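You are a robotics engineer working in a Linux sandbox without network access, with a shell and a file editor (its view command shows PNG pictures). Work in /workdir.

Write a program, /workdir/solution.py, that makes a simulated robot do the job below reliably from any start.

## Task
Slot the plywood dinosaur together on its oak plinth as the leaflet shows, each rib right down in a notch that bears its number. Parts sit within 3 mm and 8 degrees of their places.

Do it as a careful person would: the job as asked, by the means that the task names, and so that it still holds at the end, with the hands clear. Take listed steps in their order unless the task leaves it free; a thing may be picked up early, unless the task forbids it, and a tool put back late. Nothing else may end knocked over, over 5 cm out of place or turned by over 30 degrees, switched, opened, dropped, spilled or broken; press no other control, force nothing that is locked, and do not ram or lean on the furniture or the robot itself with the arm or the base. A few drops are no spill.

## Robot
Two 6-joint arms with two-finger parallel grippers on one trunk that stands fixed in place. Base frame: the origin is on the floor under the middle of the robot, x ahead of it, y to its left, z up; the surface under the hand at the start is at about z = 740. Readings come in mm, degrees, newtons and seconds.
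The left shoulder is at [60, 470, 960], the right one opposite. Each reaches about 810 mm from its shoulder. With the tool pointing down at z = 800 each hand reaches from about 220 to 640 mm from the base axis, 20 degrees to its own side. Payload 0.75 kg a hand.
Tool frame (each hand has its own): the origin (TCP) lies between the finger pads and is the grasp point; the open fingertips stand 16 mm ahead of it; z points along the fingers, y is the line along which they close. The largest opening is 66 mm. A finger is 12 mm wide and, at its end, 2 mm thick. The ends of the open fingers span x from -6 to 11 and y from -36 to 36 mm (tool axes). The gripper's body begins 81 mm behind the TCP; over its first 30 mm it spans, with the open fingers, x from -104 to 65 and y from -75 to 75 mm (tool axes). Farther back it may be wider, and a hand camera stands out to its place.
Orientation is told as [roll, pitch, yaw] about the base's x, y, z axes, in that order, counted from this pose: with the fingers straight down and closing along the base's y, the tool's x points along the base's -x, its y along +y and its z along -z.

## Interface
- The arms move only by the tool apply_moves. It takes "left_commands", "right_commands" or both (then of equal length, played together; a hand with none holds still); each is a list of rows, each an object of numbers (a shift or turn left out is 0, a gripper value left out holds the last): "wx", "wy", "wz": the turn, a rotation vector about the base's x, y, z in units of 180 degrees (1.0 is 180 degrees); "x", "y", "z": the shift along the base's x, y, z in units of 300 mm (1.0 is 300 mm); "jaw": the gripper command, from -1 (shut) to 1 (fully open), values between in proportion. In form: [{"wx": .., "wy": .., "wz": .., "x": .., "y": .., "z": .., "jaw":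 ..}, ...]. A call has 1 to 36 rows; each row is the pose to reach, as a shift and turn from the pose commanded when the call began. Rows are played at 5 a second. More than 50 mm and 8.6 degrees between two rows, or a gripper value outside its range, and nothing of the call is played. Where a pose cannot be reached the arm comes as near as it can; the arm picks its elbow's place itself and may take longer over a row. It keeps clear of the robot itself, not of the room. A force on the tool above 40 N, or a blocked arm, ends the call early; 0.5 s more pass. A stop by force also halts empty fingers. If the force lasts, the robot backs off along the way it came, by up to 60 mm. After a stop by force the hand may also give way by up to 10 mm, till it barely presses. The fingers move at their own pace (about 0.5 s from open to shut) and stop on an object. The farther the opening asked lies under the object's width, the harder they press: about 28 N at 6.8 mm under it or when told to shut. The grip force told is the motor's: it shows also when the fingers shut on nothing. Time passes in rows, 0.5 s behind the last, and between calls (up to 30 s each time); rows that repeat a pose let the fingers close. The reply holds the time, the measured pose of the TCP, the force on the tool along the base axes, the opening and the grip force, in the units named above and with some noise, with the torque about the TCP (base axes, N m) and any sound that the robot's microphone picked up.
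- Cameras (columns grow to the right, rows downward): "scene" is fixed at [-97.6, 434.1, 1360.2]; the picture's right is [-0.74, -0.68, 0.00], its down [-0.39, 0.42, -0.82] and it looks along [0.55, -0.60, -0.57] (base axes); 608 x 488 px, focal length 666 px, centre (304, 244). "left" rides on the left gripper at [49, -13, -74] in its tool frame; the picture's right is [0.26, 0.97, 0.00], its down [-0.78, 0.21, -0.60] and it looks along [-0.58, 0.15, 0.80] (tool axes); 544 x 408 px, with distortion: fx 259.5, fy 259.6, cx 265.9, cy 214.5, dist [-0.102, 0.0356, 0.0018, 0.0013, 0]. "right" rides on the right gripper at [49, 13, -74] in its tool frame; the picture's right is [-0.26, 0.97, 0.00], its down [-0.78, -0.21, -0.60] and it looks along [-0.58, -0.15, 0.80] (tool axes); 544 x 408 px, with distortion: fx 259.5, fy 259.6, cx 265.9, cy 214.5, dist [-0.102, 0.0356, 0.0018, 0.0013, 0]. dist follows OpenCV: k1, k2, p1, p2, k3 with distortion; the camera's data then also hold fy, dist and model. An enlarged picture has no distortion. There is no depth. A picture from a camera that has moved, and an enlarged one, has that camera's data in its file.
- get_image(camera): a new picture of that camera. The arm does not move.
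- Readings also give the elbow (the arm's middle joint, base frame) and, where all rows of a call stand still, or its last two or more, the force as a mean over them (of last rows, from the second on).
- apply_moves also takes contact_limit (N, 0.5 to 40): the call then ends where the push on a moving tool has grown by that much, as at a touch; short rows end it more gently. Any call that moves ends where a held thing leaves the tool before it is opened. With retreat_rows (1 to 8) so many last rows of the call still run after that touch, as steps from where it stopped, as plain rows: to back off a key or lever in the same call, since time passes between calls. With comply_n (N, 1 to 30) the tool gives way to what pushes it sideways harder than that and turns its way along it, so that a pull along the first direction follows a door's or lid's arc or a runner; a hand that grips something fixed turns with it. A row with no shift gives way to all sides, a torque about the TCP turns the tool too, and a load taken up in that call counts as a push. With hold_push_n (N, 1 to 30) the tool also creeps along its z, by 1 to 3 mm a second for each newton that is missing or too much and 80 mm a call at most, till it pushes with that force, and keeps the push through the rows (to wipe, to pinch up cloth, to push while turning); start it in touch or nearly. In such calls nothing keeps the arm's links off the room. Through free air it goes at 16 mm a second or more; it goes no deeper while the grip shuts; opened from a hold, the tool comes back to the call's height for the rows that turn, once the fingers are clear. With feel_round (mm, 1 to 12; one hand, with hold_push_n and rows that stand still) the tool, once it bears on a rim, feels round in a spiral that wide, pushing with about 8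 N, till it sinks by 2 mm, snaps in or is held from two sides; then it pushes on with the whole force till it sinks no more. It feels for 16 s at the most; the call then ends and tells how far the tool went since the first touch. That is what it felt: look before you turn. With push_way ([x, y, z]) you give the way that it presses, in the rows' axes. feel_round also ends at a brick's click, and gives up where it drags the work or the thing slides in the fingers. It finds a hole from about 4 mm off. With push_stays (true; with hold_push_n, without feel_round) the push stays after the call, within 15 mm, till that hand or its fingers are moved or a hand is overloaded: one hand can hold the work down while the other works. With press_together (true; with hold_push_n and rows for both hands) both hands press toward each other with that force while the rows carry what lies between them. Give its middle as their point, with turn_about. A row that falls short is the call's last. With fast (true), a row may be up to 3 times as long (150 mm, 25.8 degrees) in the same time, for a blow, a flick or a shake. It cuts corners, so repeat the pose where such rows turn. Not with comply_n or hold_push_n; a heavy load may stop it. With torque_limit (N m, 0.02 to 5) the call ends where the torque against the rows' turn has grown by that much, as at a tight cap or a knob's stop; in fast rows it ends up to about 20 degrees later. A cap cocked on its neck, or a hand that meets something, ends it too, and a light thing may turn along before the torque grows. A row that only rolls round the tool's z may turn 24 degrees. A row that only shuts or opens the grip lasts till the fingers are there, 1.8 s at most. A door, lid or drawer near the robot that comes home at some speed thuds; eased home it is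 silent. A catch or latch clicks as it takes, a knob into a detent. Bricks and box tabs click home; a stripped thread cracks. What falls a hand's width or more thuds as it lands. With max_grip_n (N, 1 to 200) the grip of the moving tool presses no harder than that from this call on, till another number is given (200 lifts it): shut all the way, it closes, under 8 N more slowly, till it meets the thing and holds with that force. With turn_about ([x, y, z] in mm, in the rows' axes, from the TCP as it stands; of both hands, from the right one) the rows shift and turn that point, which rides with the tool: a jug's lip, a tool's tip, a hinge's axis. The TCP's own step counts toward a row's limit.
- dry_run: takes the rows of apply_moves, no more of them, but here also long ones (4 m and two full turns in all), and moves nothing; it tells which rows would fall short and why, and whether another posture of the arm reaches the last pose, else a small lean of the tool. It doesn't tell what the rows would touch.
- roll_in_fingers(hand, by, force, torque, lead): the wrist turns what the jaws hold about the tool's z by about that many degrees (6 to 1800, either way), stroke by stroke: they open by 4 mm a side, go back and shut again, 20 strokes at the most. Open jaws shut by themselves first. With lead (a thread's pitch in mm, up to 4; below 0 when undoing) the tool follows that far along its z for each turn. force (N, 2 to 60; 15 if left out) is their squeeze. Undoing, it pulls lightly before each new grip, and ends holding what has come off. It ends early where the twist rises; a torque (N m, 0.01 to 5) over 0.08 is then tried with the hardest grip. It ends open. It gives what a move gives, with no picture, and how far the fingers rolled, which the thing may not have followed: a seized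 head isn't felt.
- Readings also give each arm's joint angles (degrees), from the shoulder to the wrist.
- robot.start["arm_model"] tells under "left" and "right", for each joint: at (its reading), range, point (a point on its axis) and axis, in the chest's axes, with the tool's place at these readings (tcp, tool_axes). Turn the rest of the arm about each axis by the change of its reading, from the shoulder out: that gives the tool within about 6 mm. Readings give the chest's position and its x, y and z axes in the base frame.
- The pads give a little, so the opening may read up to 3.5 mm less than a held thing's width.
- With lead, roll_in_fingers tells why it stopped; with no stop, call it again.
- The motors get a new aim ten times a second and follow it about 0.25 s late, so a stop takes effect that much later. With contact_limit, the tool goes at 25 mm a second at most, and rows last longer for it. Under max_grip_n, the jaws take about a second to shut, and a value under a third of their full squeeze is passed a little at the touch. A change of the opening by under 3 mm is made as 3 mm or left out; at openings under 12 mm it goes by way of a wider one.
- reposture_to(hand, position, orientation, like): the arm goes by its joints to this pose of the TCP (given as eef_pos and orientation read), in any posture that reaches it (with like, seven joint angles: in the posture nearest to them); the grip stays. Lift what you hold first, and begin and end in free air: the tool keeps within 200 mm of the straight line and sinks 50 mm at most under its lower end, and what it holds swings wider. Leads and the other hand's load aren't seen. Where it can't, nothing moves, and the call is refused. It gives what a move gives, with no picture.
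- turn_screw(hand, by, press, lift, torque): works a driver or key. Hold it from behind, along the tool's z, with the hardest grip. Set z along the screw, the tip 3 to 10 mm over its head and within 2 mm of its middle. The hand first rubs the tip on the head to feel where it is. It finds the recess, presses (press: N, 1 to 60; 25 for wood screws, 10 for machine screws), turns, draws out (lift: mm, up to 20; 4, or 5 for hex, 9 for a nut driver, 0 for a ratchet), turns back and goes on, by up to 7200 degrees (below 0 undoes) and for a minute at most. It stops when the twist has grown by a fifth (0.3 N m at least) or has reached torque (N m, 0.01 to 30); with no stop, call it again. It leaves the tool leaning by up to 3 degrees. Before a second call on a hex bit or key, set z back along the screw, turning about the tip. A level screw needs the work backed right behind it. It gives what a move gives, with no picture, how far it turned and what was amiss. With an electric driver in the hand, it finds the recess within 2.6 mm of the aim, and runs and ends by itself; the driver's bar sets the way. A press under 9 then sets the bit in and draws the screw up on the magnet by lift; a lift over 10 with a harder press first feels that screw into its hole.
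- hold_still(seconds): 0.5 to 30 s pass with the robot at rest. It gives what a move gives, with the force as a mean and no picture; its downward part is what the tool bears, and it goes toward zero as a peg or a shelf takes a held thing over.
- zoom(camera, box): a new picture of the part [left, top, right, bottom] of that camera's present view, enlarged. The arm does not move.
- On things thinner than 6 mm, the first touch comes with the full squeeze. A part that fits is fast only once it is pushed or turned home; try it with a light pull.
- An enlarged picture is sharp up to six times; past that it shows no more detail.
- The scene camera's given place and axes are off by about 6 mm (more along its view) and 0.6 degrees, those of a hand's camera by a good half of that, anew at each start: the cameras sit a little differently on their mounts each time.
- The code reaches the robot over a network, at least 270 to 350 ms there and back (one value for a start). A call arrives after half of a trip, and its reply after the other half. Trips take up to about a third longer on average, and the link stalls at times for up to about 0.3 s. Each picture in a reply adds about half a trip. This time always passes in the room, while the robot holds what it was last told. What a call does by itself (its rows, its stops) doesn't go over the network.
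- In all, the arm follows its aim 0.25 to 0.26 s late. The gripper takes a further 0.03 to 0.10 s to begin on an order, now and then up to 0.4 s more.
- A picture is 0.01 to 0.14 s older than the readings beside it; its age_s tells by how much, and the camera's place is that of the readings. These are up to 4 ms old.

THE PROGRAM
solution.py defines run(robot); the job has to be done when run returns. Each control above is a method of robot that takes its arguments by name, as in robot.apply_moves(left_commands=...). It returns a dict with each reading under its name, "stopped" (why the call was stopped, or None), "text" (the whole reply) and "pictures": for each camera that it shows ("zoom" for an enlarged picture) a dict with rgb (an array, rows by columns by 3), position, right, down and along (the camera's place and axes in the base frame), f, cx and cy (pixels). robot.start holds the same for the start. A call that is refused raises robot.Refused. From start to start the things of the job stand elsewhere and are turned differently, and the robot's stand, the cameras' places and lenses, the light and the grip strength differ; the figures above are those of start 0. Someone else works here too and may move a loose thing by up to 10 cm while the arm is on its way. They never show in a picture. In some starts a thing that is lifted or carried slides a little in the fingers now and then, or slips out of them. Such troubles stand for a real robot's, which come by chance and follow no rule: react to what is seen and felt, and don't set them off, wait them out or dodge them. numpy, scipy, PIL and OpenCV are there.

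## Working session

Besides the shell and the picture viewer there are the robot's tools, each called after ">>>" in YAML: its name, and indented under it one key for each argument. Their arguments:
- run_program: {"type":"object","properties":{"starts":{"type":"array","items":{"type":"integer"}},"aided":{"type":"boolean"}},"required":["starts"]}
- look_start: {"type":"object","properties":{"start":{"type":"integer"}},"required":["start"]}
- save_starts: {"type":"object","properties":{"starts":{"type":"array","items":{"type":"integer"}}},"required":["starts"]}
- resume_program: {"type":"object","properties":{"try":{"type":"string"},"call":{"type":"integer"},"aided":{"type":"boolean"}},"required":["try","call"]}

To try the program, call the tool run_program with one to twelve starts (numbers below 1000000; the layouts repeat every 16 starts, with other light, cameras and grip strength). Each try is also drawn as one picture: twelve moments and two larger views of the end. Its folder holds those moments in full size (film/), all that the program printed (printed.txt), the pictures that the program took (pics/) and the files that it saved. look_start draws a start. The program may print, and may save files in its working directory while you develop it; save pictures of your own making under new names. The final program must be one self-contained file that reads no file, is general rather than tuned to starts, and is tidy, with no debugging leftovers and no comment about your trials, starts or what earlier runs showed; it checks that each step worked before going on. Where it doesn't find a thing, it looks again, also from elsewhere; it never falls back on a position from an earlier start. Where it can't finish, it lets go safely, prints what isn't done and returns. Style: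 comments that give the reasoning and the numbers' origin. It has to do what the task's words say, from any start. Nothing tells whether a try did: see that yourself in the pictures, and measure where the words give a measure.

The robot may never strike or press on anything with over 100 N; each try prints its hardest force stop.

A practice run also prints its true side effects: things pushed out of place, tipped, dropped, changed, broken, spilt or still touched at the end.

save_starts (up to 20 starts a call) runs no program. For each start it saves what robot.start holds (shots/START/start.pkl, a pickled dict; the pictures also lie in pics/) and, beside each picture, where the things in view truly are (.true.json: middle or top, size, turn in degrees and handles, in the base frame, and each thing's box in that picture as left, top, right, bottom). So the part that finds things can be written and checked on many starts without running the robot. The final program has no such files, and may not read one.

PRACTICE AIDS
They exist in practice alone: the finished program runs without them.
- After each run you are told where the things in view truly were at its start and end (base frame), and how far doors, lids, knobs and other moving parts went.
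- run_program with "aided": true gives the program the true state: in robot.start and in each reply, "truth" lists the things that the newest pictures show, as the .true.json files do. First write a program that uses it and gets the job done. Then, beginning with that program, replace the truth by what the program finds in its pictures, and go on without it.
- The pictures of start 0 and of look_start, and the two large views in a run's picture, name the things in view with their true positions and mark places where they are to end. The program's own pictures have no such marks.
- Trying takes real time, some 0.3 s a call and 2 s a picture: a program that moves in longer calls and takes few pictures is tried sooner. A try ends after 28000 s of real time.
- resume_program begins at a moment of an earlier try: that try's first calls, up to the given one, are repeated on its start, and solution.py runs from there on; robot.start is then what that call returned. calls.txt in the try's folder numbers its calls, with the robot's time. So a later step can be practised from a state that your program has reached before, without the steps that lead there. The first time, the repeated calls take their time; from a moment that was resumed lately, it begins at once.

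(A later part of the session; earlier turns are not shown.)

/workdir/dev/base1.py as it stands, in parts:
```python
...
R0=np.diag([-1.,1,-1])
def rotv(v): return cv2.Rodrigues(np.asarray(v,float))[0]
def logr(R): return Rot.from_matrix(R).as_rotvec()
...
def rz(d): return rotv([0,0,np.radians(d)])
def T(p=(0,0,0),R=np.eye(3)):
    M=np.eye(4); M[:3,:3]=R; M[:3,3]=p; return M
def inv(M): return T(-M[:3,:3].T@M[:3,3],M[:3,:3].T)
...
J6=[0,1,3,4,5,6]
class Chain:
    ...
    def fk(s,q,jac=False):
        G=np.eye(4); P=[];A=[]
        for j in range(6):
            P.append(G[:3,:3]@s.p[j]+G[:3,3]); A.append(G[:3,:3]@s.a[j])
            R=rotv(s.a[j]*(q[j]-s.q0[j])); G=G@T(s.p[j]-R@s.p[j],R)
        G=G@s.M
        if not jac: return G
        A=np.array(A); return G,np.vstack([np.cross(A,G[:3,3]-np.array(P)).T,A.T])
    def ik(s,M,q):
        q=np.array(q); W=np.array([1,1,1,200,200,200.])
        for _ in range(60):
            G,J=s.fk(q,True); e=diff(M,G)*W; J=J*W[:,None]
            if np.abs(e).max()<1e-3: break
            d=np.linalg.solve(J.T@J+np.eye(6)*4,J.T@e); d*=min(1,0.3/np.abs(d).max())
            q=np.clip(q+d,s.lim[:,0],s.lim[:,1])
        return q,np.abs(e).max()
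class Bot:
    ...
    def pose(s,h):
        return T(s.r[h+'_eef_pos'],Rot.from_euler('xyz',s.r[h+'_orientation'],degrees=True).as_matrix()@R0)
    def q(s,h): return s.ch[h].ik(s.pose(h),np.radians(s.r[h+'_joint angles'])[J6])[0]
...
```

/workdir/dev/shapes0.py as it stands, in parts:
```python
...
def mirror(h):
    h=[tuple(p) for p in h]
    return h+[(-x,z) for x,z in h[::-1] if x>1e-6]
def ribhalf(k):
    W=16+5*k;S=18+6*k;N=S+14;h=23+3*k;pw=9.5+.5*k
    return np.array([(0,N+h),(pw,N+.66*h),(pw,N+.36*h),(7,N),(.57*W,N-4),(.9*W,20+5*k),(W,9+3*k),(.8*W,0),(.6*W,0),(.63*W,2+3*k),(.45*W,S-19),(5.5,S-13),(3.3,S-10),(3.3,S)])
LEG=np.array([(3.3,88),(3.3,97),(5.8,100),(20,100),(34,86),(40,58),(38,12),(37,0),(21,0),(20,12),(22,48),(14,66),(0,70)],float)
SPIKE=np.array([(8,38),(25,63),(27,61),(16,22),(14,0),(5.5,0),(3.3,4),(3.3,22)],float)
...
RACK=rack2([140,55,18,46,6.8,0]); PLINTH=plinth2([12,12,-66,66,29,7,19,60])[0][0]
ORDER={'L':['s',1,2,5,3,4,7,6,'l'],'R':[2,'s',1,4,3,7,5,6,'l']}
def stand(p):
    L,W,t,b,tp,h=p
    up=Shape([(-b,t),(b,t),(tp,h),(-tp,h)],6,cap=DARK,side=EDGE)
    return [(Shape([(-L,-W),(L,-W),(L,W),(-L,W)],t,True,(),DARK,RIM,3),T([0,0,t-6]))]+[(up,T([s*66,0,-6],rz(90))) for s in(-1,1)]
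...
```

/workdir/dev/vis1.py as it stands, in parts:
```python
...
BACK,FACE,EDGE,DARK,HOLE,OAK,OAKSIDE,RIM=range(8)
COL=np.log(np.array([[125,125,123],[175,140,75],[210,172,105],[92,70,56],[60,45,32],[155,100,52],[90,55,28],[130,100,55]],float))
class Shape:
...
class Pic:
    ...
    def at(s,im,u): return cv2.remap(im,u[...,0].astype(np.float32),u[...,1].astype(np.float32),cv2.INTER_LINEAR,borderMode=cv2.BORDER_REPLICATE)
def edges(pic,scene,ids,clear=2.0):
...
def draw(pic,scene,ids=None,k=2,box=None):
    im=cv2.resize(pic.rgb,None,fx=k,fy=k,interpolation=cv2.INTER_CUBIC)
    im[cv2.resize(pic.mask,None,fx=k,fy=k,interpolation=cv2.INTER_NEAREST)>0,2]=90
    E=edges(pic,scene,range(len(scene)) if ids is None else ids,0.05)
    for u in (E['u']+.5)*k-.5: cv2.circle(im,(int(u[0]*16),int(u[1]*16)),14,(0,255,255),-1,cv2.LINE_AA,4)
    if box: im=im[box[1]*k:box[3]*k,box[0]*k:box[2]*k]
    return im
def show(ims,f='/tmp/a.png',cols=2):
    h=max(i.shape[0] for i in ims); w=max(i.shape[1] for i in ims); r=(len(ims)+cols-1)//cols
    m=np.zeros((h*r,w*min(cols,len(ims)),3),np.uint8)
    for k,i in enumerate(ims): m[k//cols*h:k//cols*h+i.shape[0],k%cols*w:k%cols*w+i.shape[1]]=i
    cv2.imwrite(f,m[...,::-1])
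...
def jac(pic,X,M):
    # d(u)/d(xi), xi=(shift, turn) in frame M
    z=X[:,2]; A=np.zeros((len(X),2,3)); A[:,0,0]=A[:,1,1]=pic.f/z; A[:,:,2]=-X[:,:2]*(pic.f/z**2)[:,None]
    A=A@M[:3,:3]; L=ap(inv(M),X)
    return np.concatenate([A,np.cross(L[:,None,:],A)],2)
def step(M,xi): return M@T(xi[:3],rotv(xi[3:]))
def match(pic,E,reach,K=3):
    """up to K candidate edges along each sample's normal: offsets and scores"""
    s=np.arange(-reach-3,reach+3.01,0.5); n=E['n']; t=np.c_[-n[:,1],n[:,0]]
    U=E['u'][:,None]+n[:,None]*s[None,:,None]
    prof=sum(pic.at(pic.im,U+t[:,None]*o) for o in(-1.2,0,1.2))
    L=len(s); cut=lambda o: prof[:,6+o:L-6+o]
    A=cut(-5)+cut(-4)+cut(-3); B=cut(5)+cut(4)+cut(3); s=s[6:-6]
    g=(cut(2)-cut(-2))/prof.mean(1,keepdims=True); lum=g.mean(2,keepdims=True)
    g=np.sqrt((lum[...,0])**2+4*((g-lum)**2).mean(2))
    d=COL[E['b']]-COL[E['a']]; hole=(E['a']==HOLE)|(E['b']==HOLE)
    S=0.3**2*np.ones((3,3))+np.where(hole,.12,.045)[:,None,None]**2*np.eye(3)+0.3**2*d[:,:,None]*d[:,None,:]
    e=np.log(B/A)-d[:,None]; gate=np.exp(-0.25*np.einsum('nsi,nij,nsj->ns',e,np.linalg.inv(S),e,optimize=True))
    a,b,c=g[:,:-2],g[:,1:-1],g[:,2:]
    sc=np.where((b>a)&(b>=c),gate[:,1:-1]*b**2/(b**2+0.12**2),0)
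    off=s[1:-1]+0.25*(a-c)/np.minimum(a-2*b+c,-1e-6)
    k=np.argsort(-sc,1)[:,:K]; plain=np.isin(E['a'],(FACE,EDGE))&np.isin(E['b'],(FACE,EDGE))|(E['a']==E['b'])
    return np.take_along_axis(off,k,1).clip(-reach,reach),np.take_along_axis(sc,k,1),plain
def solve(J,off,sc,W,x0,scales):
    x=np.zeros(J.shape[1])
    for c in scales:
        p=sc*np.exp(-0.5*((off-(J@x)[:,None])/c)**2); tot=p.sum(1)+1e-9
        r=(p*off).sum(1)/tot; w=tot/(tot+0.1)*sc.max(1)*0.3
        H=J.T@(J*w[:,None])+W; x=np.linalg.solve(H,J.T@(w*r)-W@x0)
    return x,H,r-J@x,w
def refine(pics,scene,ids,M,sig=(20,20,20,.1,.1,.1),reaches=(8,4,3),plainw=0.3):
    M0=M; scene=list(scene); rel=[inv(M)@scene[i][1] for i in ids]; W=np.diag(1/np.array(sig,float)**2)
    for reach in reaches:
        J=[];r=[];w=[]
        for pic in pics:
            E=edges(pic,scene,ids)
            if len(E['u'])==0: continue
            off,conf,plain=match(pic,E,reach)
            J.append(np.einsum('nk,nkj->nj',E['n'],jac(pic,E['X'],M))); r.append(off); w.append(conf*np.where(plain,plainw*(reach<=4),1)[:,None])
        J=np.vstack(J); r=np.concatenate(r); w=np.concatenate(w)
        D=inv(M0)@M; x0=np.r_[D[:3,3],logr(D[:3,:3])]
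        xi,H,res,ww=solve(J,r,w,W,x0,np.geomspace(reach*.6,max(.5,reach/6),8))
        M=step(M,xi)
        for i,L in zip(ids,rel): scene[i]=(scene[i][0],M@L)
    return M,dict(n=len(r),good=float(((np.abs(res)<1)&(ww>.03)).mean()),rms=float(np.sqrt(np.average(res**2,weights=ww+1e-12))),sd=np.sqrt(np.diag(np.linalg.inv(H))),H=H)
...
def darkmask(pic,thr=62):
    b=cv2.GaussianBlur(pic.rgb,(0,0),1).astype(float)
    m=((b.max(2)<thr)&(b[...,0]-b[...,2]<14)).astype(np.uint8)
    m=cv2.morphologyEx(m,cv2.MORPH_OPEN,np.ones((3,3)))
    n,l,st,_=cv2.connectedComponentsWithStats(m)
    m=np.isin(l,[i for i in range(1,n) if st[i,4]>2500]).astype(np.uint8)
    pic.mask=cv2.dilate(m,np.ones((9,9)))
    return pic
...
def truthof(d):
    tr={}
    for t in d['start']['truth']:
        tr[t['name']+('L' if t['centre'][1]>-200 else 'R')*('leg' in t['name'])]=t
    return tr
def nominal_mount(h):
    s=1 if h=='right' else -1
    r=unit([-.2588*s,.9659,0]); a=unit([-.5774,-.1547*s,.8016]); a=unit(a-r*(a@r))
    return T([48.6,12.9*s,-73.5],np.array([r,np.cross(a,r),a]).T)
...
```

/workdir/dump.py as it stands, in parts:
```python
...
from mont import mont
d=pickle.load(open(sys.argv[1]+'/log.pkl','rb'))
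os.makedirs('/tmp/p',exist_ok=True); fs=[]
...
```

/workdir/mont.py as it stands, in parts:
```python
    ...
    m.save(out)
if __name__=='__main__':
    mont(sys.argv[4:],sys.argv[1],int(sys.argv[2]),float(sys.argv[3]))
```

View /tmp/a.png

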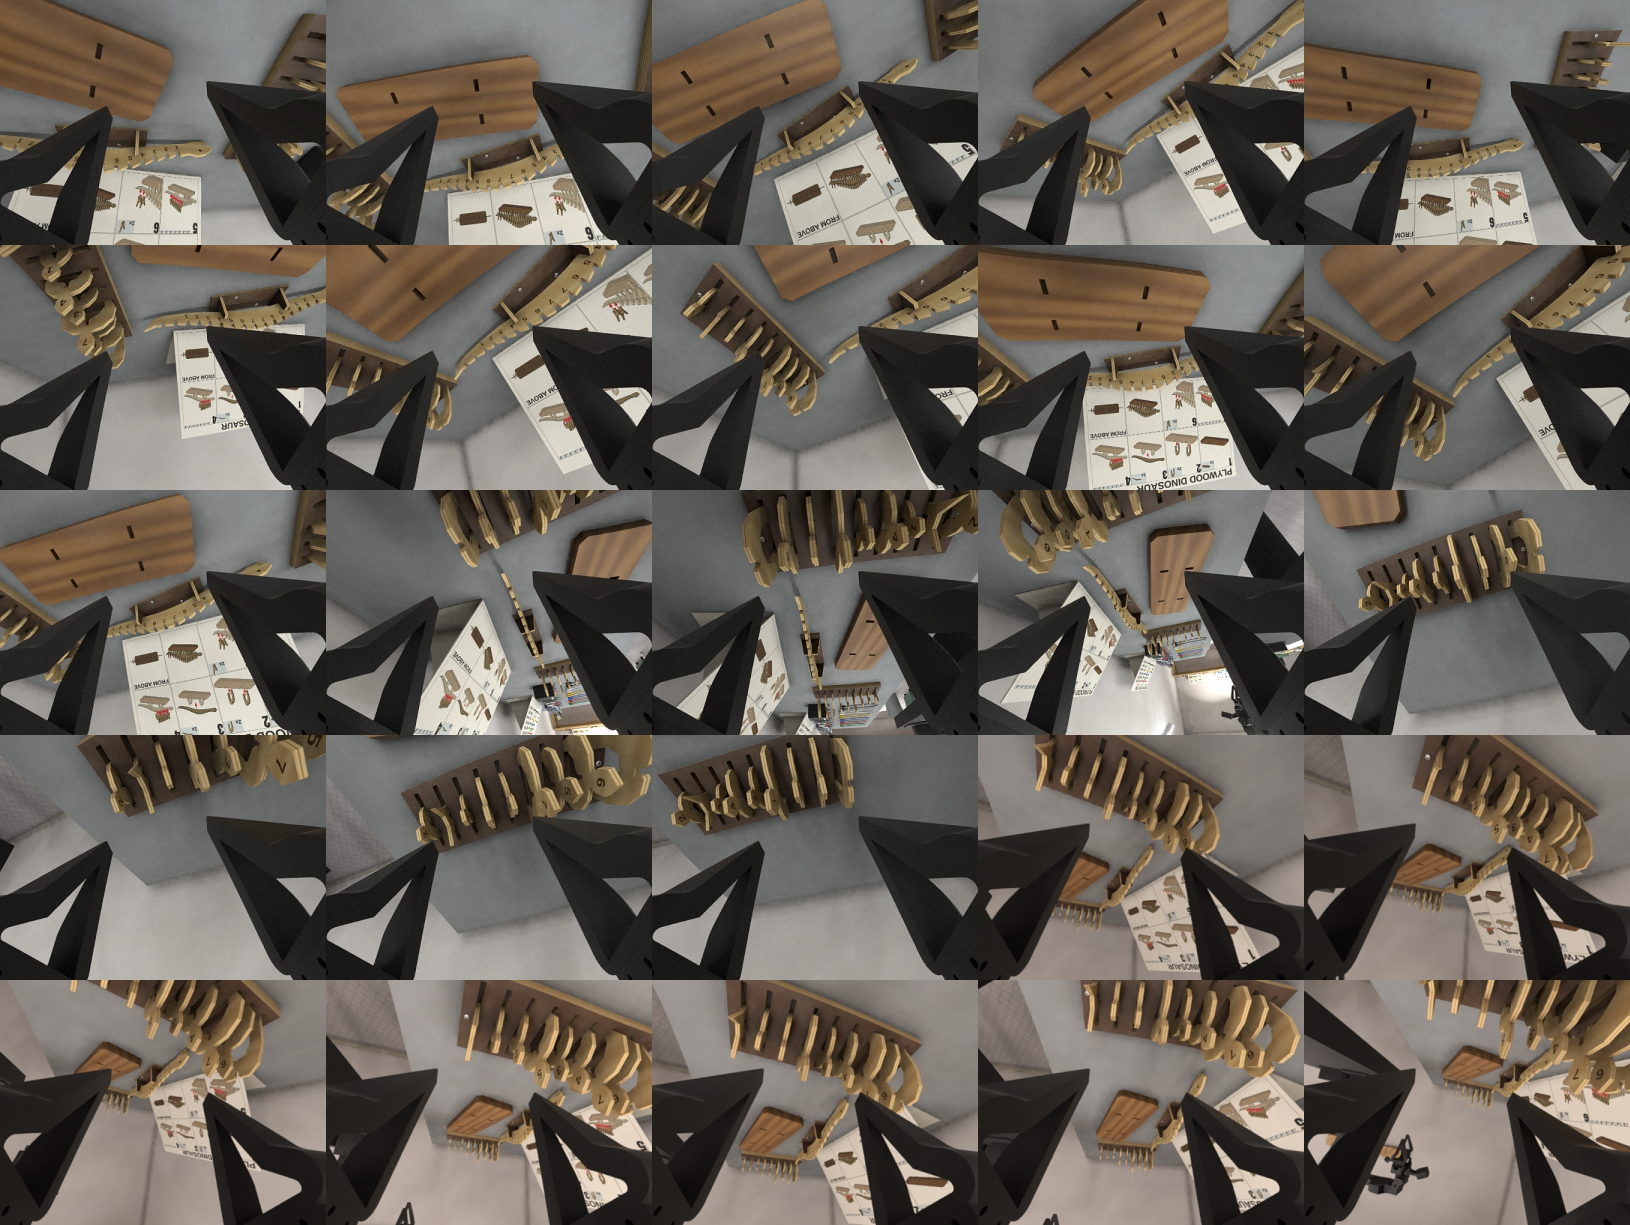

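```bash
cd /workdir; cat > dev/an1.py <<'E'
import sys; sys.path.insert(0,'/workdir/dev')
from shapes0 import *
bbo,sp=pickle.load(open('/workdir/dev/bb.pkl','rb'))
BB=Shape(bbo,6); RIB={k:Shape(mirror(ribhalf(k)),6) for k in range(1,8)}; RIB['l']=Shape(mirror(LEG),6); RIB['s']=Shape(mirror(SPIKE),6)
def world(d):
    tr=truthof(d); b=tr['dinosaur backbone']['centre']; dx,dy=b[0]-515,b[1]+179; p=tr['oak plinth']
    sc=[(PLINTH,T([*p['centre'][:2],762],rz(p['yaw']+90)))]
    for s,y in(('L',155),('R',-495)):
        sc.append((RACK,T([415+dx,y+dy,758])))
        for i,k in enumerate(ORDER[s]): sc.append((RIB[k],T([295+30*i+dx,y+dy,746],rz(90))))
    B=T([515+dx,-170+dy,746],rz(-90)); sc.append((BB,B)); sc+=[(s,B@M) for s,M in stand(sp)]
    return sc
def profile(pic,E,reach,st=1.0,w=2.5):
    s=np.arange(-reach,reach+.01,st); n=E['n']; im=np.log(cv2.GaussianBlur(pic.im,(0,0),1.2))
    U=E['u'][:,None]+n[:,None]*s[None,:,None]
    A=pic.at(im,U-w*n[:,None]); B=pic.at(im,U+w*n[:,None])
    d=COL[E['b']]-COL[E['a']]
    S=0.3**2*np.ones((3,3))+.045**2*np.eye(3)+0.3**2*d[:,:,None]*d[:,None,:]; Si=np.linalg.inv(S)
    g=B-A; e=g-d[:,None]
    m1=np.einsum('nsi,nij,nsj->ns',e,Si,e,optimize=True)
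    S0=np.linalg.inv(0.1**2*np.ones((3,3))+.03**2*np.eye(3)); m0=np.einsum('nsi,ij,nsj->ns',g,S0,g,optimize=True)
    free=pic.free(U.reshape(-1,2)).reshape(U.shape[:2])
    return np.where(free,np.exp(-.25*m1)*m0/(m0+10),.1)
def coarse(pic,scene,ids,M,sig,reach=45,N=6000):
    E=edges(pic,scene,ids,4); ok=(E['a']!=E['b'])&~(np.isin(E['a'],(FACE,EDGE))&np.isin(E['b'],(FACE,EDGE)))
    k=np.flatnonzero(ok); k=k[::max(1,len(k)//400)]; E={a:v[k] for a,v in E.items()}
    P=profile(pic,E,reach); J=np.einsum('nk,nkj->nj',E['n'],jac(pic,E['X'],M))*sig
    rng=np.random.default_rng(0); X=rng.normal(size=(N,6)); rows=np.arange(len(P))
    for it,(bl,sp) in enumerate(((4,.3),(3,.2),(2,.12),(1.5,.07),(1,.04),(1,0))):
        Pb=cv2.GaussianBlur(cv2.dilate(P.astype(np.float32),np.ones((1,int(bl)*2+1))),(0,1),bl)
        s=Pb[rows,np.clip(np.rint(X@J.T+reach).astype(int),0,2*reach)].mean(1)-0.003*(X**2).sum(1)
        o=np.argsort(-s)[:30]; best=X[o[0]]; X=np.repeat(X[o],N//90,0); X[1:]+=rng.normal(size=X[1:].shape)*sp
    return step(M,best*sig),s[o[0]]
if __name__=='__main__':
  out={}
  for run in sys.argv[1:]:
    d=pickle.load(open(run+'/log.pkl','rb')); W=world(d); ims=[]; res=[]
    for p in d['pics']:
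        pic=darkmask(Pic(p)); h=p['cam']; r=p['read']
        tool=T(r[h+'_eef_pos'],Rot.from_euler('xyz',r[h+'_orientation'],degrees=True).as_matrix()@R0)
        C=inv(pic.read); M=C@tool   # world things hang on a frame at the read TCP
        sc=[(s,C@L) for s,L in W]; ids=range(len(sc)); t0=time.time()
        M1,s=coarse(pic,sc,ids,M,np.array([7,7,7,.04,.04,.04])); sc=[(a,M1@inv(M)@L) for a,L in sc]
        M2,info=refine([pic],sc,ids,M1,reaches=(8,5,3,3)); sc=[(a,M2@inv(M1)@L) for a,L in sc]
        Ct=inv(M2@inv(M)@C); e=inv(pic.read@M)@Ct@M
        print(p['name'],'%.2f %.2f %.2f'%(s,info['good'],info['rms']),e[:3,3],np.degrees(logr(e[:3,:3])),info['sd'][:3],round(time.time()-t0,1))
        res.append(dict(name=p['name'],h=h,read=r,tool=tool,cam=pic.read,true=Ct,info=info,score=s)); ims.append(draw(pic,sc,k=1))
    pickle.dump(res,open(run+'/fit.pkl','wb')); show(ims[::4],'/tmp/fit_%s.png'%run[-2:],4)
E
python3 dev/an1.py runs/007_start9
```

```text
pl0 0.25 0.70 0.27 [-1.26  4.11 -4.62] [-4.13 -1.27  4.16] [0.46 0.48 0.46] 0.3
pl1 0.20 0.57 0.27 [ 1.46 -1.37 -2.05] [-2.79  2.39  5.03] [0.53 0.72 0.36] 0.4
pl2 0.18 0.51 0.25 [ 0.57  4.39 -3.98] [-4.82  0.81  3.5 ] [0.71 0.62 0.53] 0.4
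pl3 0.20 0.56 0.24 [-4.32  2.08 -6.1 ] [-3.84 -0.83  4.93] [0.78 0.73 0.44] 0.4
pl4 0.19 0.53 0.27 [-2.21  3.59 -6.88] [-4.76  0.6   3.63] [0.94 0.44 0.49] 0.3
pl5 0.18 0.51 0.27 [-6.13 -3.03 -7.75] [-1.91 -3.65  4.93] [0.73 0.6  0.46] 0.4
pl6 0.22 0.61 0.23 [ 1.44  0.42 -4.18] [-2.68  1.99  5.35] [0.55 0.85 0.46] 0.4
pl7 0.18 0.52 0.26 [-4.2   1.01 -5.79] [-3.73 -1.6   4.68] [1.   0.7  0.43] 0.4
pl8 0.23 0.62 0.26 [-1.53  5.87 -5.7 ] [-4.57 -1.28  3.54] [0.71 0.62 0.77] 0.3
pl9 0.18 0.52 0.27 [-5.5  -5.71 -8.17] [-0.47 -3.33  5.61] [0.77 0.66 0.48] 0.5
pl10 0.21 0.50 0.27 [-4.28 -5.58 -6.32] [-1.06 -2.56  5.9 ] [0.79 0.68 0.43] 0.5
pl11 0.20 0.61 0.26 [-1.31  5.62 -3.7 ] [-4.47 -2.26  3.13] [0.73 0.59 0.51] 0.3
pl12 0.20 0.57 0.27 [-1.77 -0.7  -4.15] [-3.01  1.4   5.37] [0.64 0.79 0.44] 0.3
pl13 0.17 0.51 0.27 [ 3.73 -0.43 -1.47] [-2.79  3.21  4.07] [1.05 0.73 0.54] 0.4
pl14 0.20 0.51 0.24 [-1.53  1.73 -2.16] [-4.57  0.44  3.9 ] [0.6  0.65 0.33] 0.4
pl15 0.21 0.54 0.25 [-1.27  2.25 -2.88] [-4.38  1.26  4.03] [0.46 0.57 0.39] 0.4
pl16 0.28 0.65 0.24 [-0.76  2.   -4.98] [-3.03 -0.59  5.54] [0.63 0.61 0.48] 0.3
pl17 0.17 0.53 0.29 [ 2.19  1.75 -2.51] [-4.06  1.62  3.93] [0.92 0.77 0.42] 0.4
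pl18 0.23 0.54 0.26 [-3.15  1.78 -4.9 ] [-4.42  0.43  4.36] [0.43 0.53 0.31] 0.3
pl19 0.20 0.56 0.26 [-2.82 -1.62 -4.41] [-2.98 -0.92  5.6 ] [0.55 0.62 0.37] 0.3
pl20 0.18 0.58 0.26 [ 1.71  3.21 -3.47] [-4.02  1.78  3.85] [0.9  0.54 0.39] 0.3
pl21 0.20 0.58 0.26 [-2.25  2.57 -4.3 ] [-4.24 -0.48  4.7 ] [0.47 0.6  0.54] 0.4
rr1_1 0.22 0.53 0.23 [ 1.7  -0.43 -4.55] [ 2.46 -4.62  1.58] [0.27 0.35 0.55] 0.5
rr1_2 0.21 0.54 0.28 [ 0.45 -1.23 -2.29] [ 3.82 -3.46  3.52] [0.19 0.38 0.34] 0.8
rr1_3 0.21 0.51 0.28 [ 1.76 -0.1  -2.86] [ 3.93 -3.67  2.31] [0.17 0.26 0.26] 0.8
rr1_4 0.20 0.54 0.29 [-0.37 -0.29 -1.71] [ 3.27 -3.83  3.74] [0.15 0.32 0.26] 0.7
rr1_5 0.18 0.55 0.27 [ 1.32 -3.53 -8.23] [ 4.49 -3.55  2.09] [0.27 0.46 0.41] 0.7
rr1_6 0.20 0.55 0.27 [ 0.62 -1.22 -3.44] [ 3.04 -4.39  2.71] [0.19 0.32 0.27] 0.8
rr-1_0 0.26 0.54 0.28 [-4.91  3.54 -4.34] [-3.28  4.02  2.71] [0.58 0.51 0.36] 0.4
rr-1_1 0.24 0.53 0.31 [-3.03  1.62 -0.72] [-2.5   4.17  3.55] [0.52 0.41 0.22] 0.3
rr-1_2 0.29 0.51 0.33 [ 1.29 -2.81  3.6 ] [-0.01  4.89  3.96] [0.45 0.65 0.32] 0.2
rr-1_3 0.25 0.48 0.29 [-1.32  0.43  0.65] [-2.17  4.17  3.97] [0.63 0.54 0.31] 0.4
rr-1_4 0.27 0.50 0.30 [-2.79  2.   -1.1 ] [-2.33  4.13  3.94] [0.53 0.46 0.27] 0.4
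rr-1_5 0.26 0.57 0.28 [-3.61  2.13 -0.98] [-2.66  4.02  3.61] [0.49 0.42 0.25] 0.3
rr-1_6 0.21 0.47 0.31 [-3.52  0.66  1.13] [-2.45  4.45  2.67] [0.69 0.49 0.54] 0.4
rr-1_7 0.31 0.51 0.33 [ 0.85 -2.22  3.84] [-0.02  5.09  3.59] [0.47 0.64 0.38] 0.2
lr0 0.27 0.57 0.25 [ 0.92 -4.5   1.61] [-3.46  2.16  2.75] [0.25 0.43 0.3 ] 0.8
lr1 0.17 0.57 0.28 [ 11.95 -13.67   6.94] [0.77 4.37 3.02] [0.29 0.39 0.51] 0.7
lr2 0.27 0.55 0.28 [ 2.43 -7.01  1.77] [-2.47  1.58  4.07] [0.27 0.33 0.33] 0.9
lr3 0.26 0.58 0.29 [ 6.01 -8.48  5.05] [-1.22  3.36  3.67] [0.26 0.38 0.44] 0.7
lr4 0.21 0.57 0.27 [  6.71 -10.08   3.44] [-1.31  2.71  3.94] [0.38 0.42 0.39] 0.7
lr5 0.22 0.51 0.30 [ 3.7  -5.15  6.05] [-1.9   4.    2.17] [0.24 0.27 0.27] 0.8
lr6 0.27 0.56 0.29 [ 3.89 -6.07  3.57] [-2.11  2.92  3.64] [0.26 0.34 0.35] 0.8
lr7 0.28 0.58 0.26 [ 1.08 -3.98  0.99] [-3.32  1.69  3.39] [0.28 0.42 0.44] 0.9
lr8 0.27 0.58 0.27 [ 1.29 -4.07  2.17] [-3.2   2.61  2.87] [0.22 0.36 0.26] 0.9
lr9 0.20 0.60 0.27 [ 11.02 -13.62   4.86] [0.2  3.6  3.86] [0.3  0.47 0.57] 0.7
lr10 0.29 0.58 0.28 [ 1.2  -3.33  3.37] [-2.87  3.19  2.44] [0.24 0.46 0.31] 0.8
lr11 0.24 0.52 0.28 [ 3.05 -4.33  6.57] [-2.24  3.9   1.61] [0.25 0.28 0.35] 0.8
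lr12 0.15 0.54 0.30 [ 11.59 -12.43   7.74] [0.72 4.58 2.64] [0.28 0.34 0.37] 0.7
lr13 0.28 0.59 0.27 [ 0.79 -4.47  2.42] [-3.31  2.5   2.62] [0.2  0.32 0.24] 0.8
lr14 0.15 0.53 0.29 [  8.33 -12.53   3.87] [-0.65  3.02  3.96] [0.28 0.26 0.26] 0.6
```

```bash
cd /workdir; python3 dev/an1.py runs/007_start14 | awk '{print $1,$2,$3}' | tr '\n' ';'; cat > dev/an2.py <<'E'
import sys; sys.path.insert(0,'/workdir/dev')
from vis1 import *
from scipy.optimize import least_squares
for run in sys.argv[1:]:
  d=pickle.load(open(run+'/log.pkl','rb')); res=pickle.load(open(run+'/fit.pkl','rb'))
  for h in('right','left'):
    ch=Chain(d['start']['arm_model'][h],np.array([0,0,960.])); R=[r for r in res if r['h']==h and r['info']['good']>.4]
    Q=[ch.ik(r['tool'],np.radians(r['read'][h+'_joint angles'])[J6])[0] for r in R]; N=nominal_mount(h)
    print(run,h,len(R),'ik-read',np.degrees(np.std([q-np.radians(r['read'][h+'_joint angles'])[J6] for q,r in zip(Q,R)],0)))
    def tau(q):
        G,J=ch.fk(q,True); return J[2]/500
    def f(x,use):
        x=x*use; out=[]
        for q,r in zip(Q,R):
            G=T(x[12:15],rotv(np.radians(x[15:18])))@ch.fk(q+np.radians(x[:6]+x[18:24]*tau(q)+x[24:30]*(q-np.mean(Q,0))))[0]@T(x[6:9],rotv(np.radians(x[9:12])))
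            e=inv(G)@r['true']@inv(N); out.append(np.r_[e[:3,3],np.degrees(logr(e[:3,:3]))*4])
        return np.r_[np.ravel(out),x*.05]
    for name,idx in(('tool',range(6,12)),('dq+tool',range(12)),('+base',range(18)),('dq+tool+sag',[*range(12),*range(18,24)]),('+base+sag',range(24)),('+gain',range(30))):
        use=np.zeros(30); use[list(idx)]=1
        s=least_squares(f,np.zeros(30),args=(use,)); e=s.fun[:-30].reshape(-1,6)
        print('  ',name,'rms',e.std(0)/[1,1,1,4,4,4],'\n       x',(s.x*use)[list(idx)].round(1))
E
python3 dev/an2.py runs/007_start9 runs/007_start14
```

```text
pl0 0.26 0.55;pl1 0.19 0.54;pl2 0.25 0.53;pl3 0.22 0.57;pl4 0.23 0.51;pl5 0.20 0.49;pl6 0.22 0.59;pl7 0.20 0.50;pl8 0.23 0.62;pl9 0.20 0.49;pl10 0.19 0.48;pl11 0.24 0.62;pl12 0.20 0.51;pl13 0.19 0.48;pl14 0.21 0.53;pl15 0.22 0.48;pl16 0.24 0.57;pl17 0.18 0.48;pl18 0.23 0.53;pl19 0.18 0.45;pl20 0.20 0.50;pl21 0.22 0.59;rr1_0 0.20 0.49;rr1_1 0.20 0.45;rr1_2 0.20 0.50;rr1_3 0.20 0.49;rr1_4 0.22 0.52;rr1_5 0.17 0.51;rr1_6 0.19 0.52;rr1_7 0.20 0.47;rr-1_0 0.24 0.50;rr-1_1 0.25 0.49;rr-1_2 0.25 0.50;rr-1_3 0.25 0.47;rr-1_4 0.25 0.47;rr-1_5 0.27 0.53;rr-1_6 0.21 0.42;rr-1_7 0.26 0.49;lr0 0.26 0.53;lr1 0.29 0.54;lr2 0.28 0.51;lr3 0.30 0.53;lr4 0.29 0.54;lr5 0.29 0.46;lr6 0.30 0.51;lr7 0.28 0.54;lr8 0.27 0.54;lr9 0.29 0.54;lr10 0.32 0.53;lr11 0.30 0.48;lr12 0.27 0.49;lr13 0.28 0.50;lr14 0.28 0.50;lr15 0.28 0.49;runs/007_start9 right 36 ik-read [0.03 0.04 0.05 0.04 0.06 0.06]Traceback (most recent call last):
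  File "/workdir/dev/an2.py", line 20, in <module>
    s=least_squares(f,np.zeros(30),args=(use,)); e=s.fun[:-30].reshape(-1,6)
    return func(*args, **kwargs)
    vector_fun = VectorFunction(
        fun_wrapped,
    ...<6 lines>...
        workers=workers
    )
    self._update_fun()
    ~~~~~~~~~~~~~~~~^^
    self.f = self.fun_wrapped(xp_copy(self.x))
             ~~~~~~~~~~~~~~~~^^^^^^^^^^^^^^^^^
    return np.atleast_1d(self.fun(x))
                         ~~~~~~~~^^^
    return self.f(x, *self.args, **self.kwargs)
           ~~~~~~^^^^^^^^^^^^^^^^^^^^^^^^^^^^^^
  File "/workdir/dev/an2.py", line 16, in f
    e=inv(G)@r['true']@inv(N); out.append(np.r_[e[:3,3],np.degrees(logr(e[:3,:3]))*4])
      ~~~^^^
  File "/workdir/dev/base1.py", line 12, in inv
    def inv(M): return T(-M[:3,:3].T@M[:3,3],M[:3,:3].T)
                          ~^^^^^^^
IndexError: too many indices for array: array is 1-dimensional, but 2 were indexed
```

```bash
cd /workdir; sed -i 's/(q-np.mean(Q,0))))\[0\]@T/(q-np.mean(Q,0))))@T/' dev/an2.py; python3 dev/an2.py runs/007_start9 runs/007_start14
```

```text
runs/007_start9 right 36 ik-read [0.03 0.04 0.05 0.04 0.06 0.06]
   tool rms [2.46 2.74 2.86 2.72 3.01 1.04] 
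       x [-0.9  0.7 -3.4 -2.   0.3  3.7]
   dq+tool rms [1.84 1.41 1.63 0.18 0.15 0.1 ] 
       x [-2.  -0.8  1.4  4.8 -2.3 -0.  -0.8  2.3 -3.4 -0.1  0.  -0.1]
   +base rms [0.2  0.23 0.19 0.05 0.06 0.04] 
       x [-1.1  0.4 -0.1  4.5 -1.9  0.3 -1.6  1.3 -1.7  0.1  0.1  0.3 -0.2  2.4  4.3  0.4 -0.3 -0.3]
   dq+tool+sag rms [1.7  1.47 0.96 0.18 0.17 0.09] 
       x [-2.  -2.1  3.2  4.8 -2.2 -0.  -0.5  2.3 -2.2 -0.   0.1 -0.1  0.  -1.3  3.  -0.5 -2.6 -0.1]
   +base+sag rms [0.2  0.22 0.18 0.05 0.05 0.04] 
       x [-1.1  0.5 -0.1  4.5 -2.   0.3 -1.6  1.3 -1.4  0.1  0.1  0.3 -0.2  2.4  4.9  0.4 -0.3 -0.3  0.   0.1  0.1 -0.3 -0.4 -0. ]
   +gain rms [0.2  0.22 0.18 0.05 0.05 0.04] 
       x [-1.1  0.5 -0.   4.5 -2.   0.3 -1.6  1.3 -1.4  0.1  0.1  0.3 -0.2  2.4  4.7  0.4 -0.3 -0.3  0.   0.1  0.1 -0.2 -0.3 -0.   0.  -0.  -0.  -0.  -0.1  0. ]
runs/007_start9 left 15 ik-read [0.03 0.04 0.09 0.04 0.07 0.03]
   tool rms [3.86 3.97 2.2  1.41 0.86 0.75] 
       x [ 4.6 -7.6  4.2 -1.8  3.1  3.2]
   dq+tool rms [0.55 0.23 0.49 0.06 0.04 0.08] 
       x [ 1.7  0.   0.1 -4.3 -1.8  0.3  3.7 -4.6 -2.2 -0.2  0.6 -0.3]
   +base rms [0.21 0.17 0.15 0.04 0.03 0.03] 
       x [ 1.6  0.4 -0.1 -4.3 -1.8  0.2  3.4 -0.3 -2.7  0.1  0.2 -0.2  0.1  2.5 -1.5  0.3 -0.3  0.2]
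   dq+tool+sag rms [0.53 0.29 0.48 0.06 0.04 0.06] 
       x [ 1.7  0.1 -0.1 -4.3 -1.7  0.3  2.9 -3.9 -2.4 -0.3  0.4 -0.3 -0.   0.1 -0.4 -1.1 -0.7 -0. ]
   +base+sag rms [0.2  0.17 0.15 0.04 0.03 0.03] 
       x [ 1.5  0.3  0.1 -4.3 -1.8  0.2  3.4 -0.3 -2.7  0.2  0.2 -0.2  0.1  2.  -1.7  0.3 -0.4  0.1  0.  -0.1  0.2 -0.  -0.1 -0. ]
   +gain rms [0.2  0.13 0.16 0.04 0.04 0.02] 
       x [ 1.4  0.2  0.  -4.3 -1.8  0.2  3.1 -0.2 -2.7  0.2  0.1 -0.2  0.1  2.1 -1.2  0.3 -0.4  0.1  0.  -0.3  0.3 -0.3 -0.4 -0.  -0.1 -0.   0.1  0.   0.1  0. ]
runs/007_start14 right 38 ik-read [0.03 0.04 0.05 0.05 0.06 0.06]
   tool rms [2.26 2.64 1.64 2.2  2.46 0.65] 
       x [ 2.5 -1.4 -3.4 -1.4  0.9  4.7]
   dq+tool rms [2.46 1.04 1.11 0.1  0.11 0.12] 
       x [-1.2 -0.9  1.4  3.5 -2.2  1.1  1.3 -1.4 -3.6 -0.1 -0.   1.1]
   +base rms [0.17 0.21 0.22 0.07 0.07 0.04] 
       x [-0.4  0.2 -0.1  3.4 -1.8  1.2 -0.3 -2.2 -2.   0.   0.   1.2 -0.2  1.6  2.6  0.2 -0.  -0.7]
   dq+tool+sag rms [2.32 1.04 0.8  0.12 0.15 0.08] 
       x [-1.2 -1.7  2.5  3.5 -2.   1.1  1.5 -1.4 -2.6 -0.1 -0.   1.1 -0.  -0.8  2.1 -0.9 -1.2  0.1]
   +base+sag rms [0.18 0.21 0.2  0.06 0.07 0.04] 
       x [-0.4  0.   0.   3.4 -1.8  1.2 -0.3 -2.2 -1.9  0.   0.   1.2 -0.2  1.7  2.5  0.2 -0.  -0.7 -0.  -0.1  0.2 -0.1 -0.5  0. ]
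   +gain rms [0.18 0.21 0.2  0.06 0.07 0.04] 
       x [-0.4  0.   0.1  3.4 -1.8  1.2 -0.3 -2.2 -2.   0.   0.   1.2 -0.2  1.7  2.6  0.2 -0.  -0.7  0.  -0.1  0.3  0.4 -0.7  0.   0.  -0.1 -0.  -0.2  0.   0. ]
runs/007_start14 left 16 ik-read [0.04 0.04 0.07 0.07 0.05 0.07]
   tool rms [2.03 0.67 0.48 0.16 0.57 0.07] 
       x [ 4.3 -0.5 -2.1  1.8  0.4 -1.4]
   dq+tool rms [0.39 0.23 0.37 0.06 0.04 0.08] 
       x [ 0.1  0.1 -0.2 -0.4  1.5  0.9  3.8  3.8 -2.3  0.5  0.  -0.8]
   +base rms [0.13 0.13 0.1  0.05 0.03 0.04] 
       x [-0.2 -0.3  0.3 -0.4  1.4  0.8  4.1 -0.2 -1.8  0.3  0.  -0.8  0.  -0.4  1.7 -0.   0.2 -0.3]
   dq+tool+sag rms [0.34 0.25 0.35 0.07 0.05 0.04] 
       x [ 0.   0.1  0.1 -0.6  1.3  0.8  4.5  2.6 -1.8  0.8  0.2 -0.8  0.  -0.   0.5  2.5  0.4 -0.1]
   +base+sag rms [0.12 0.12 0.1  0.05 0.03 0.03] 
       x [-0.2 -0.4  0.3 -0.5  1.4  0.8  4.  -0.3 -1.8  0.4 -0.  -0.8 -0.  -0.9  1.6 -0.1  0.2 -0.4  0.  -0.1 -0.   0.3 -0.2 -0. ]
   +gain rms [0.13 0.11 0.09 0.05 0.03 0.03] 
       x [-0.3 -0.1  0.  -0.5  1.4  0.8  3.6 -0.4 -1.6  0.4  0.  -0.8 -0.1 -1.3  1.6 -0.1  0.2 -0.4  0.   0.3 -0.5 -0.  -0.3 -0.   0.1  0.4  0.1  0.   0.2 -0. ]
```

```bash
cd /workdir; cat > dev/an3.py <<'E'
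import sys; sys.path.insert(0,'/workdir/dev')
from vis1 import *
for run in sys.argv[1:]:
  d=pickle.load(open(run+'/log.pkl','rb'))
  for h in('right','left'):
    ch=Chain(d['start']['arm_model'][h],np.array([0,0,960.])); rows=[]; qp=np.radians(d['start'][h+'_joint angles'])[J6]; cp=None
    for tag,r,cmd in d['log']:
        M=T(r[h+'_eef_pos'],Rot.from_euler('xyz',r[h+'_orientation'],degrees=True).as_matrix()@R0)
        q=ch.ik(M,np.radians(r[h+'_joint angles'])[J6])[0]; qc=ch.ik(cmd[h],q)[0]
        if cp is None or np.abs(cp-qc).max()>1e-3:
            G,J=ch.fk(q,True); W=G@T([0,0,-110]); Jw=J[2]+np.cross(J[3:].T,W[:3,3]-G[:3,3])[:,2]
            rows.append((np.degrees(q-qp),np.degrees(qc-q),Jw/500))
        qp=q; cp=qc
    D,L,G=map(np.array,zip(*rows))
    print(run,h,len(D))
    for j in range(6):
        k=np.abs(D[:,j])>2.5; s=np.sign(D[k,j]); g=G[k,j]
        A=np.c_[np.ones(k.sum()),s]; x=np.linalg.lstsq(A,L[k,j],rcond=None)[0]; e0=(A@x-L[k,j]).std()
        A=np.c_[np.ones(k.sum()),s,g,s*np.abs(g)]; x2=np.linalg.solve(A.T@A+np.diag([0,0,1e-3,1e-3]),A.T@L[k,j])
        print('  j',j,k.sum(),x,round(e0,3),'|',x2,(A@x2-L[k,j]).std().round(3),'g',g.min().round(2),g.max().round(2))
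E
python3 dev/an3.py runs/007_start9 runs/007_start14 runs/004_start0; cat runs/007_start9/calls.txt | head -8
```

```text
runs/007_start9 right 41
  j 0 33 [-0.01  0.11] 0.333 | [-0.01  0.11  0.    0.  ] 0.333 g 0.0 0.0
  j 1 35 [-0.39  0.6 ] 0.914 | [ 4.78  2.38  5.93 -1.5 ] 0.699 g -1.14 -0.51
  j 2 38 [0.03 0.24] 1.295 | [ 3.07 -0.01  5.28  0.39] 1.29 g -0.62 -0.52
  j 3 35 [-0.18  0.11] 0.782 | [ -0.3    0.39 -21.41   4.35] 0.609 g -0.07 0.07
  j 4 37 [-0.49  0.25] 1.2 | [ -0.67   0.33 -19.41   5.51] 1.115 g -0.08 0.04
  j 5 37 [0.23 0.07] 0.729 | [ 0.23  0.07 -0.1  -0.01] 0.729 g -0.0 0.0
runs/007_start9 left 17
  j 0 14 [-0.01  0.07] 0.181 | [-0.01  0.07  0.    0.  ] 0.181 g 0.0 0.0
  j 1 13 [-0.07  1.  ] 0.62 | [-2.57 -4.7  -1.85  5.52] 0.281 g -1.21 -0.47
  j 2 14 [-1.31  0.78] 0.921 | [ 10.46 -10.5   18.76  17.9 ] 0.789 g -0.64 -0.55
  j 3 13 [-0.46 -0.13] 0.319 | [ 0.06 -0.22 -7.74  2.8 ] 0.262 g 0.04 0.12
  j 4 16 [0.71 0.46] 0.542 | [ 0.62  0.7  -5.25 -9.64] 0.491 g -0.05 0.06
  j 5 15 [ 0.28 -0.11] 0.313 | [ 0.28 -0.11  0.01  0.  ] 0.313 g -0.0 0.0
runs/007_start14 right 43
  j 0 35 [-0.04  0.17] 0.394 | [-0.04  0.17  0.    0.  ] 0.394 g 0.0 0.0
  j 1 39 [0.04 0.69] 0.636 | [0.42 0.44 0.53 0.39] 0.632 g -1.11 -0.5
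  j 2 36 [0.01 0.38] 0.924 | [ 6.42 -3.87 11.24  7.34] 0.84 g -0.62 -0.47
  j 3 36 [-0.06  0.19] 0.631 | [-0.15  0.26 -8.3   2.93] 0.602 g -0.08 0.06
  j 4 38 [-0.71  0.13] 1.215 | [ -0.74   0.14 -29.54  13.29] 1.083 g -0.07 0.04
  j 5 41 [0.19 0.07] 0.701 | [ 0.19  0.07  0.06 -0.05] 0.701 g -0.0 0.0
runs/007_start14 left 18
  j 0 17 [0.52 0.12] 0.178 | [0.52 0.12 0.   0.  ] 0.178 g 0.0 0.0
  j 1 15 [-0.55  0.78] 0.333 | [ 0.79  1.07  1.8  -0.16] 0.293 g -0.95 -0.49
  j 2 15 [0.33 0.48] 0.353 | [ 1.66 -0.62  2.33  1.86] 0.348 g -0.6 -0.46
  j 3 15 [-0.61  0.5 ] 0.543 | [-1.67 -0.33 13.53  9.81] 0.349 g 0.04 0.11
  j 4 16 [-1.14  0.17] 0.36 | [-1.14  0.22 -1.46 -1.43] 0.353 g -0.04 0.09
  j 5 16 [0.35 0.54] 0.643 | [0.35 0.54 0.09 0.13] 0.643 g -0.0 0.0
runs/004_start0 right 32
  j 0 11 [0.3  0.02] 0.61 | [0.3  0.02 0.   0.  ] 0.61 g 0.0 0.0
  j 1 13 [0.41 1.05] 0.773 | [1.77 0.4  1.66 0.9 ] 0.685 g -1.08 -0.46
  j 2 11 [-0.76  0.52] 1.071 | [-12.43  14.05 -20.67 -23.95] 0.578 g -0.6 -0.51
  j 3 9 [-0.51 -0.16] 0.828 | [-0.51 -0.29 19.51 -6.24] 0.707 g -0.03 0.06
  j 4 13 [-0.15  0.19] 0.948 | [-0.19 -0.18 10.62 10.62] 0.827 g -0.04 0.07
  j 5 14 [ 0.5  -0.34] 0.84 | [ 0.5  -0.34  0.02 -0.  ] 0.84 g -0.0 0.0
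runs/004_start0 left 2
1 1.3 s apply_moves
2 4.3 s apply_moves
3 6.4 s apply_moves
4 6.7 s get_image
5 9.7 s apply_moves
6 10.0 s get_image
7 12.4 s apply_moves
8 12.7 s get_imageTraceback (most recent call last):
  File "/workdir/dev/an3.py", line 19, in <module>
    A=np.c_[np.ones(k.sum()),s,g,s*np.abs(g)]; x2=np.linalg.solve(A.T@A+np.diag([0,0,1e-3,1e-3]),A.T@L[k,j])
                                                  ~~~~~~~~~~~~~~~^^^^^^^^^^^^^^^^^^^^^^^^^^^^^^^^^^^^^^^^^^^
    r = gufunc(a, b, signature=signature)
    raise LinAlgError("Singular matrix")
numpy.linalg.LinAlgError: Singular matrix
```

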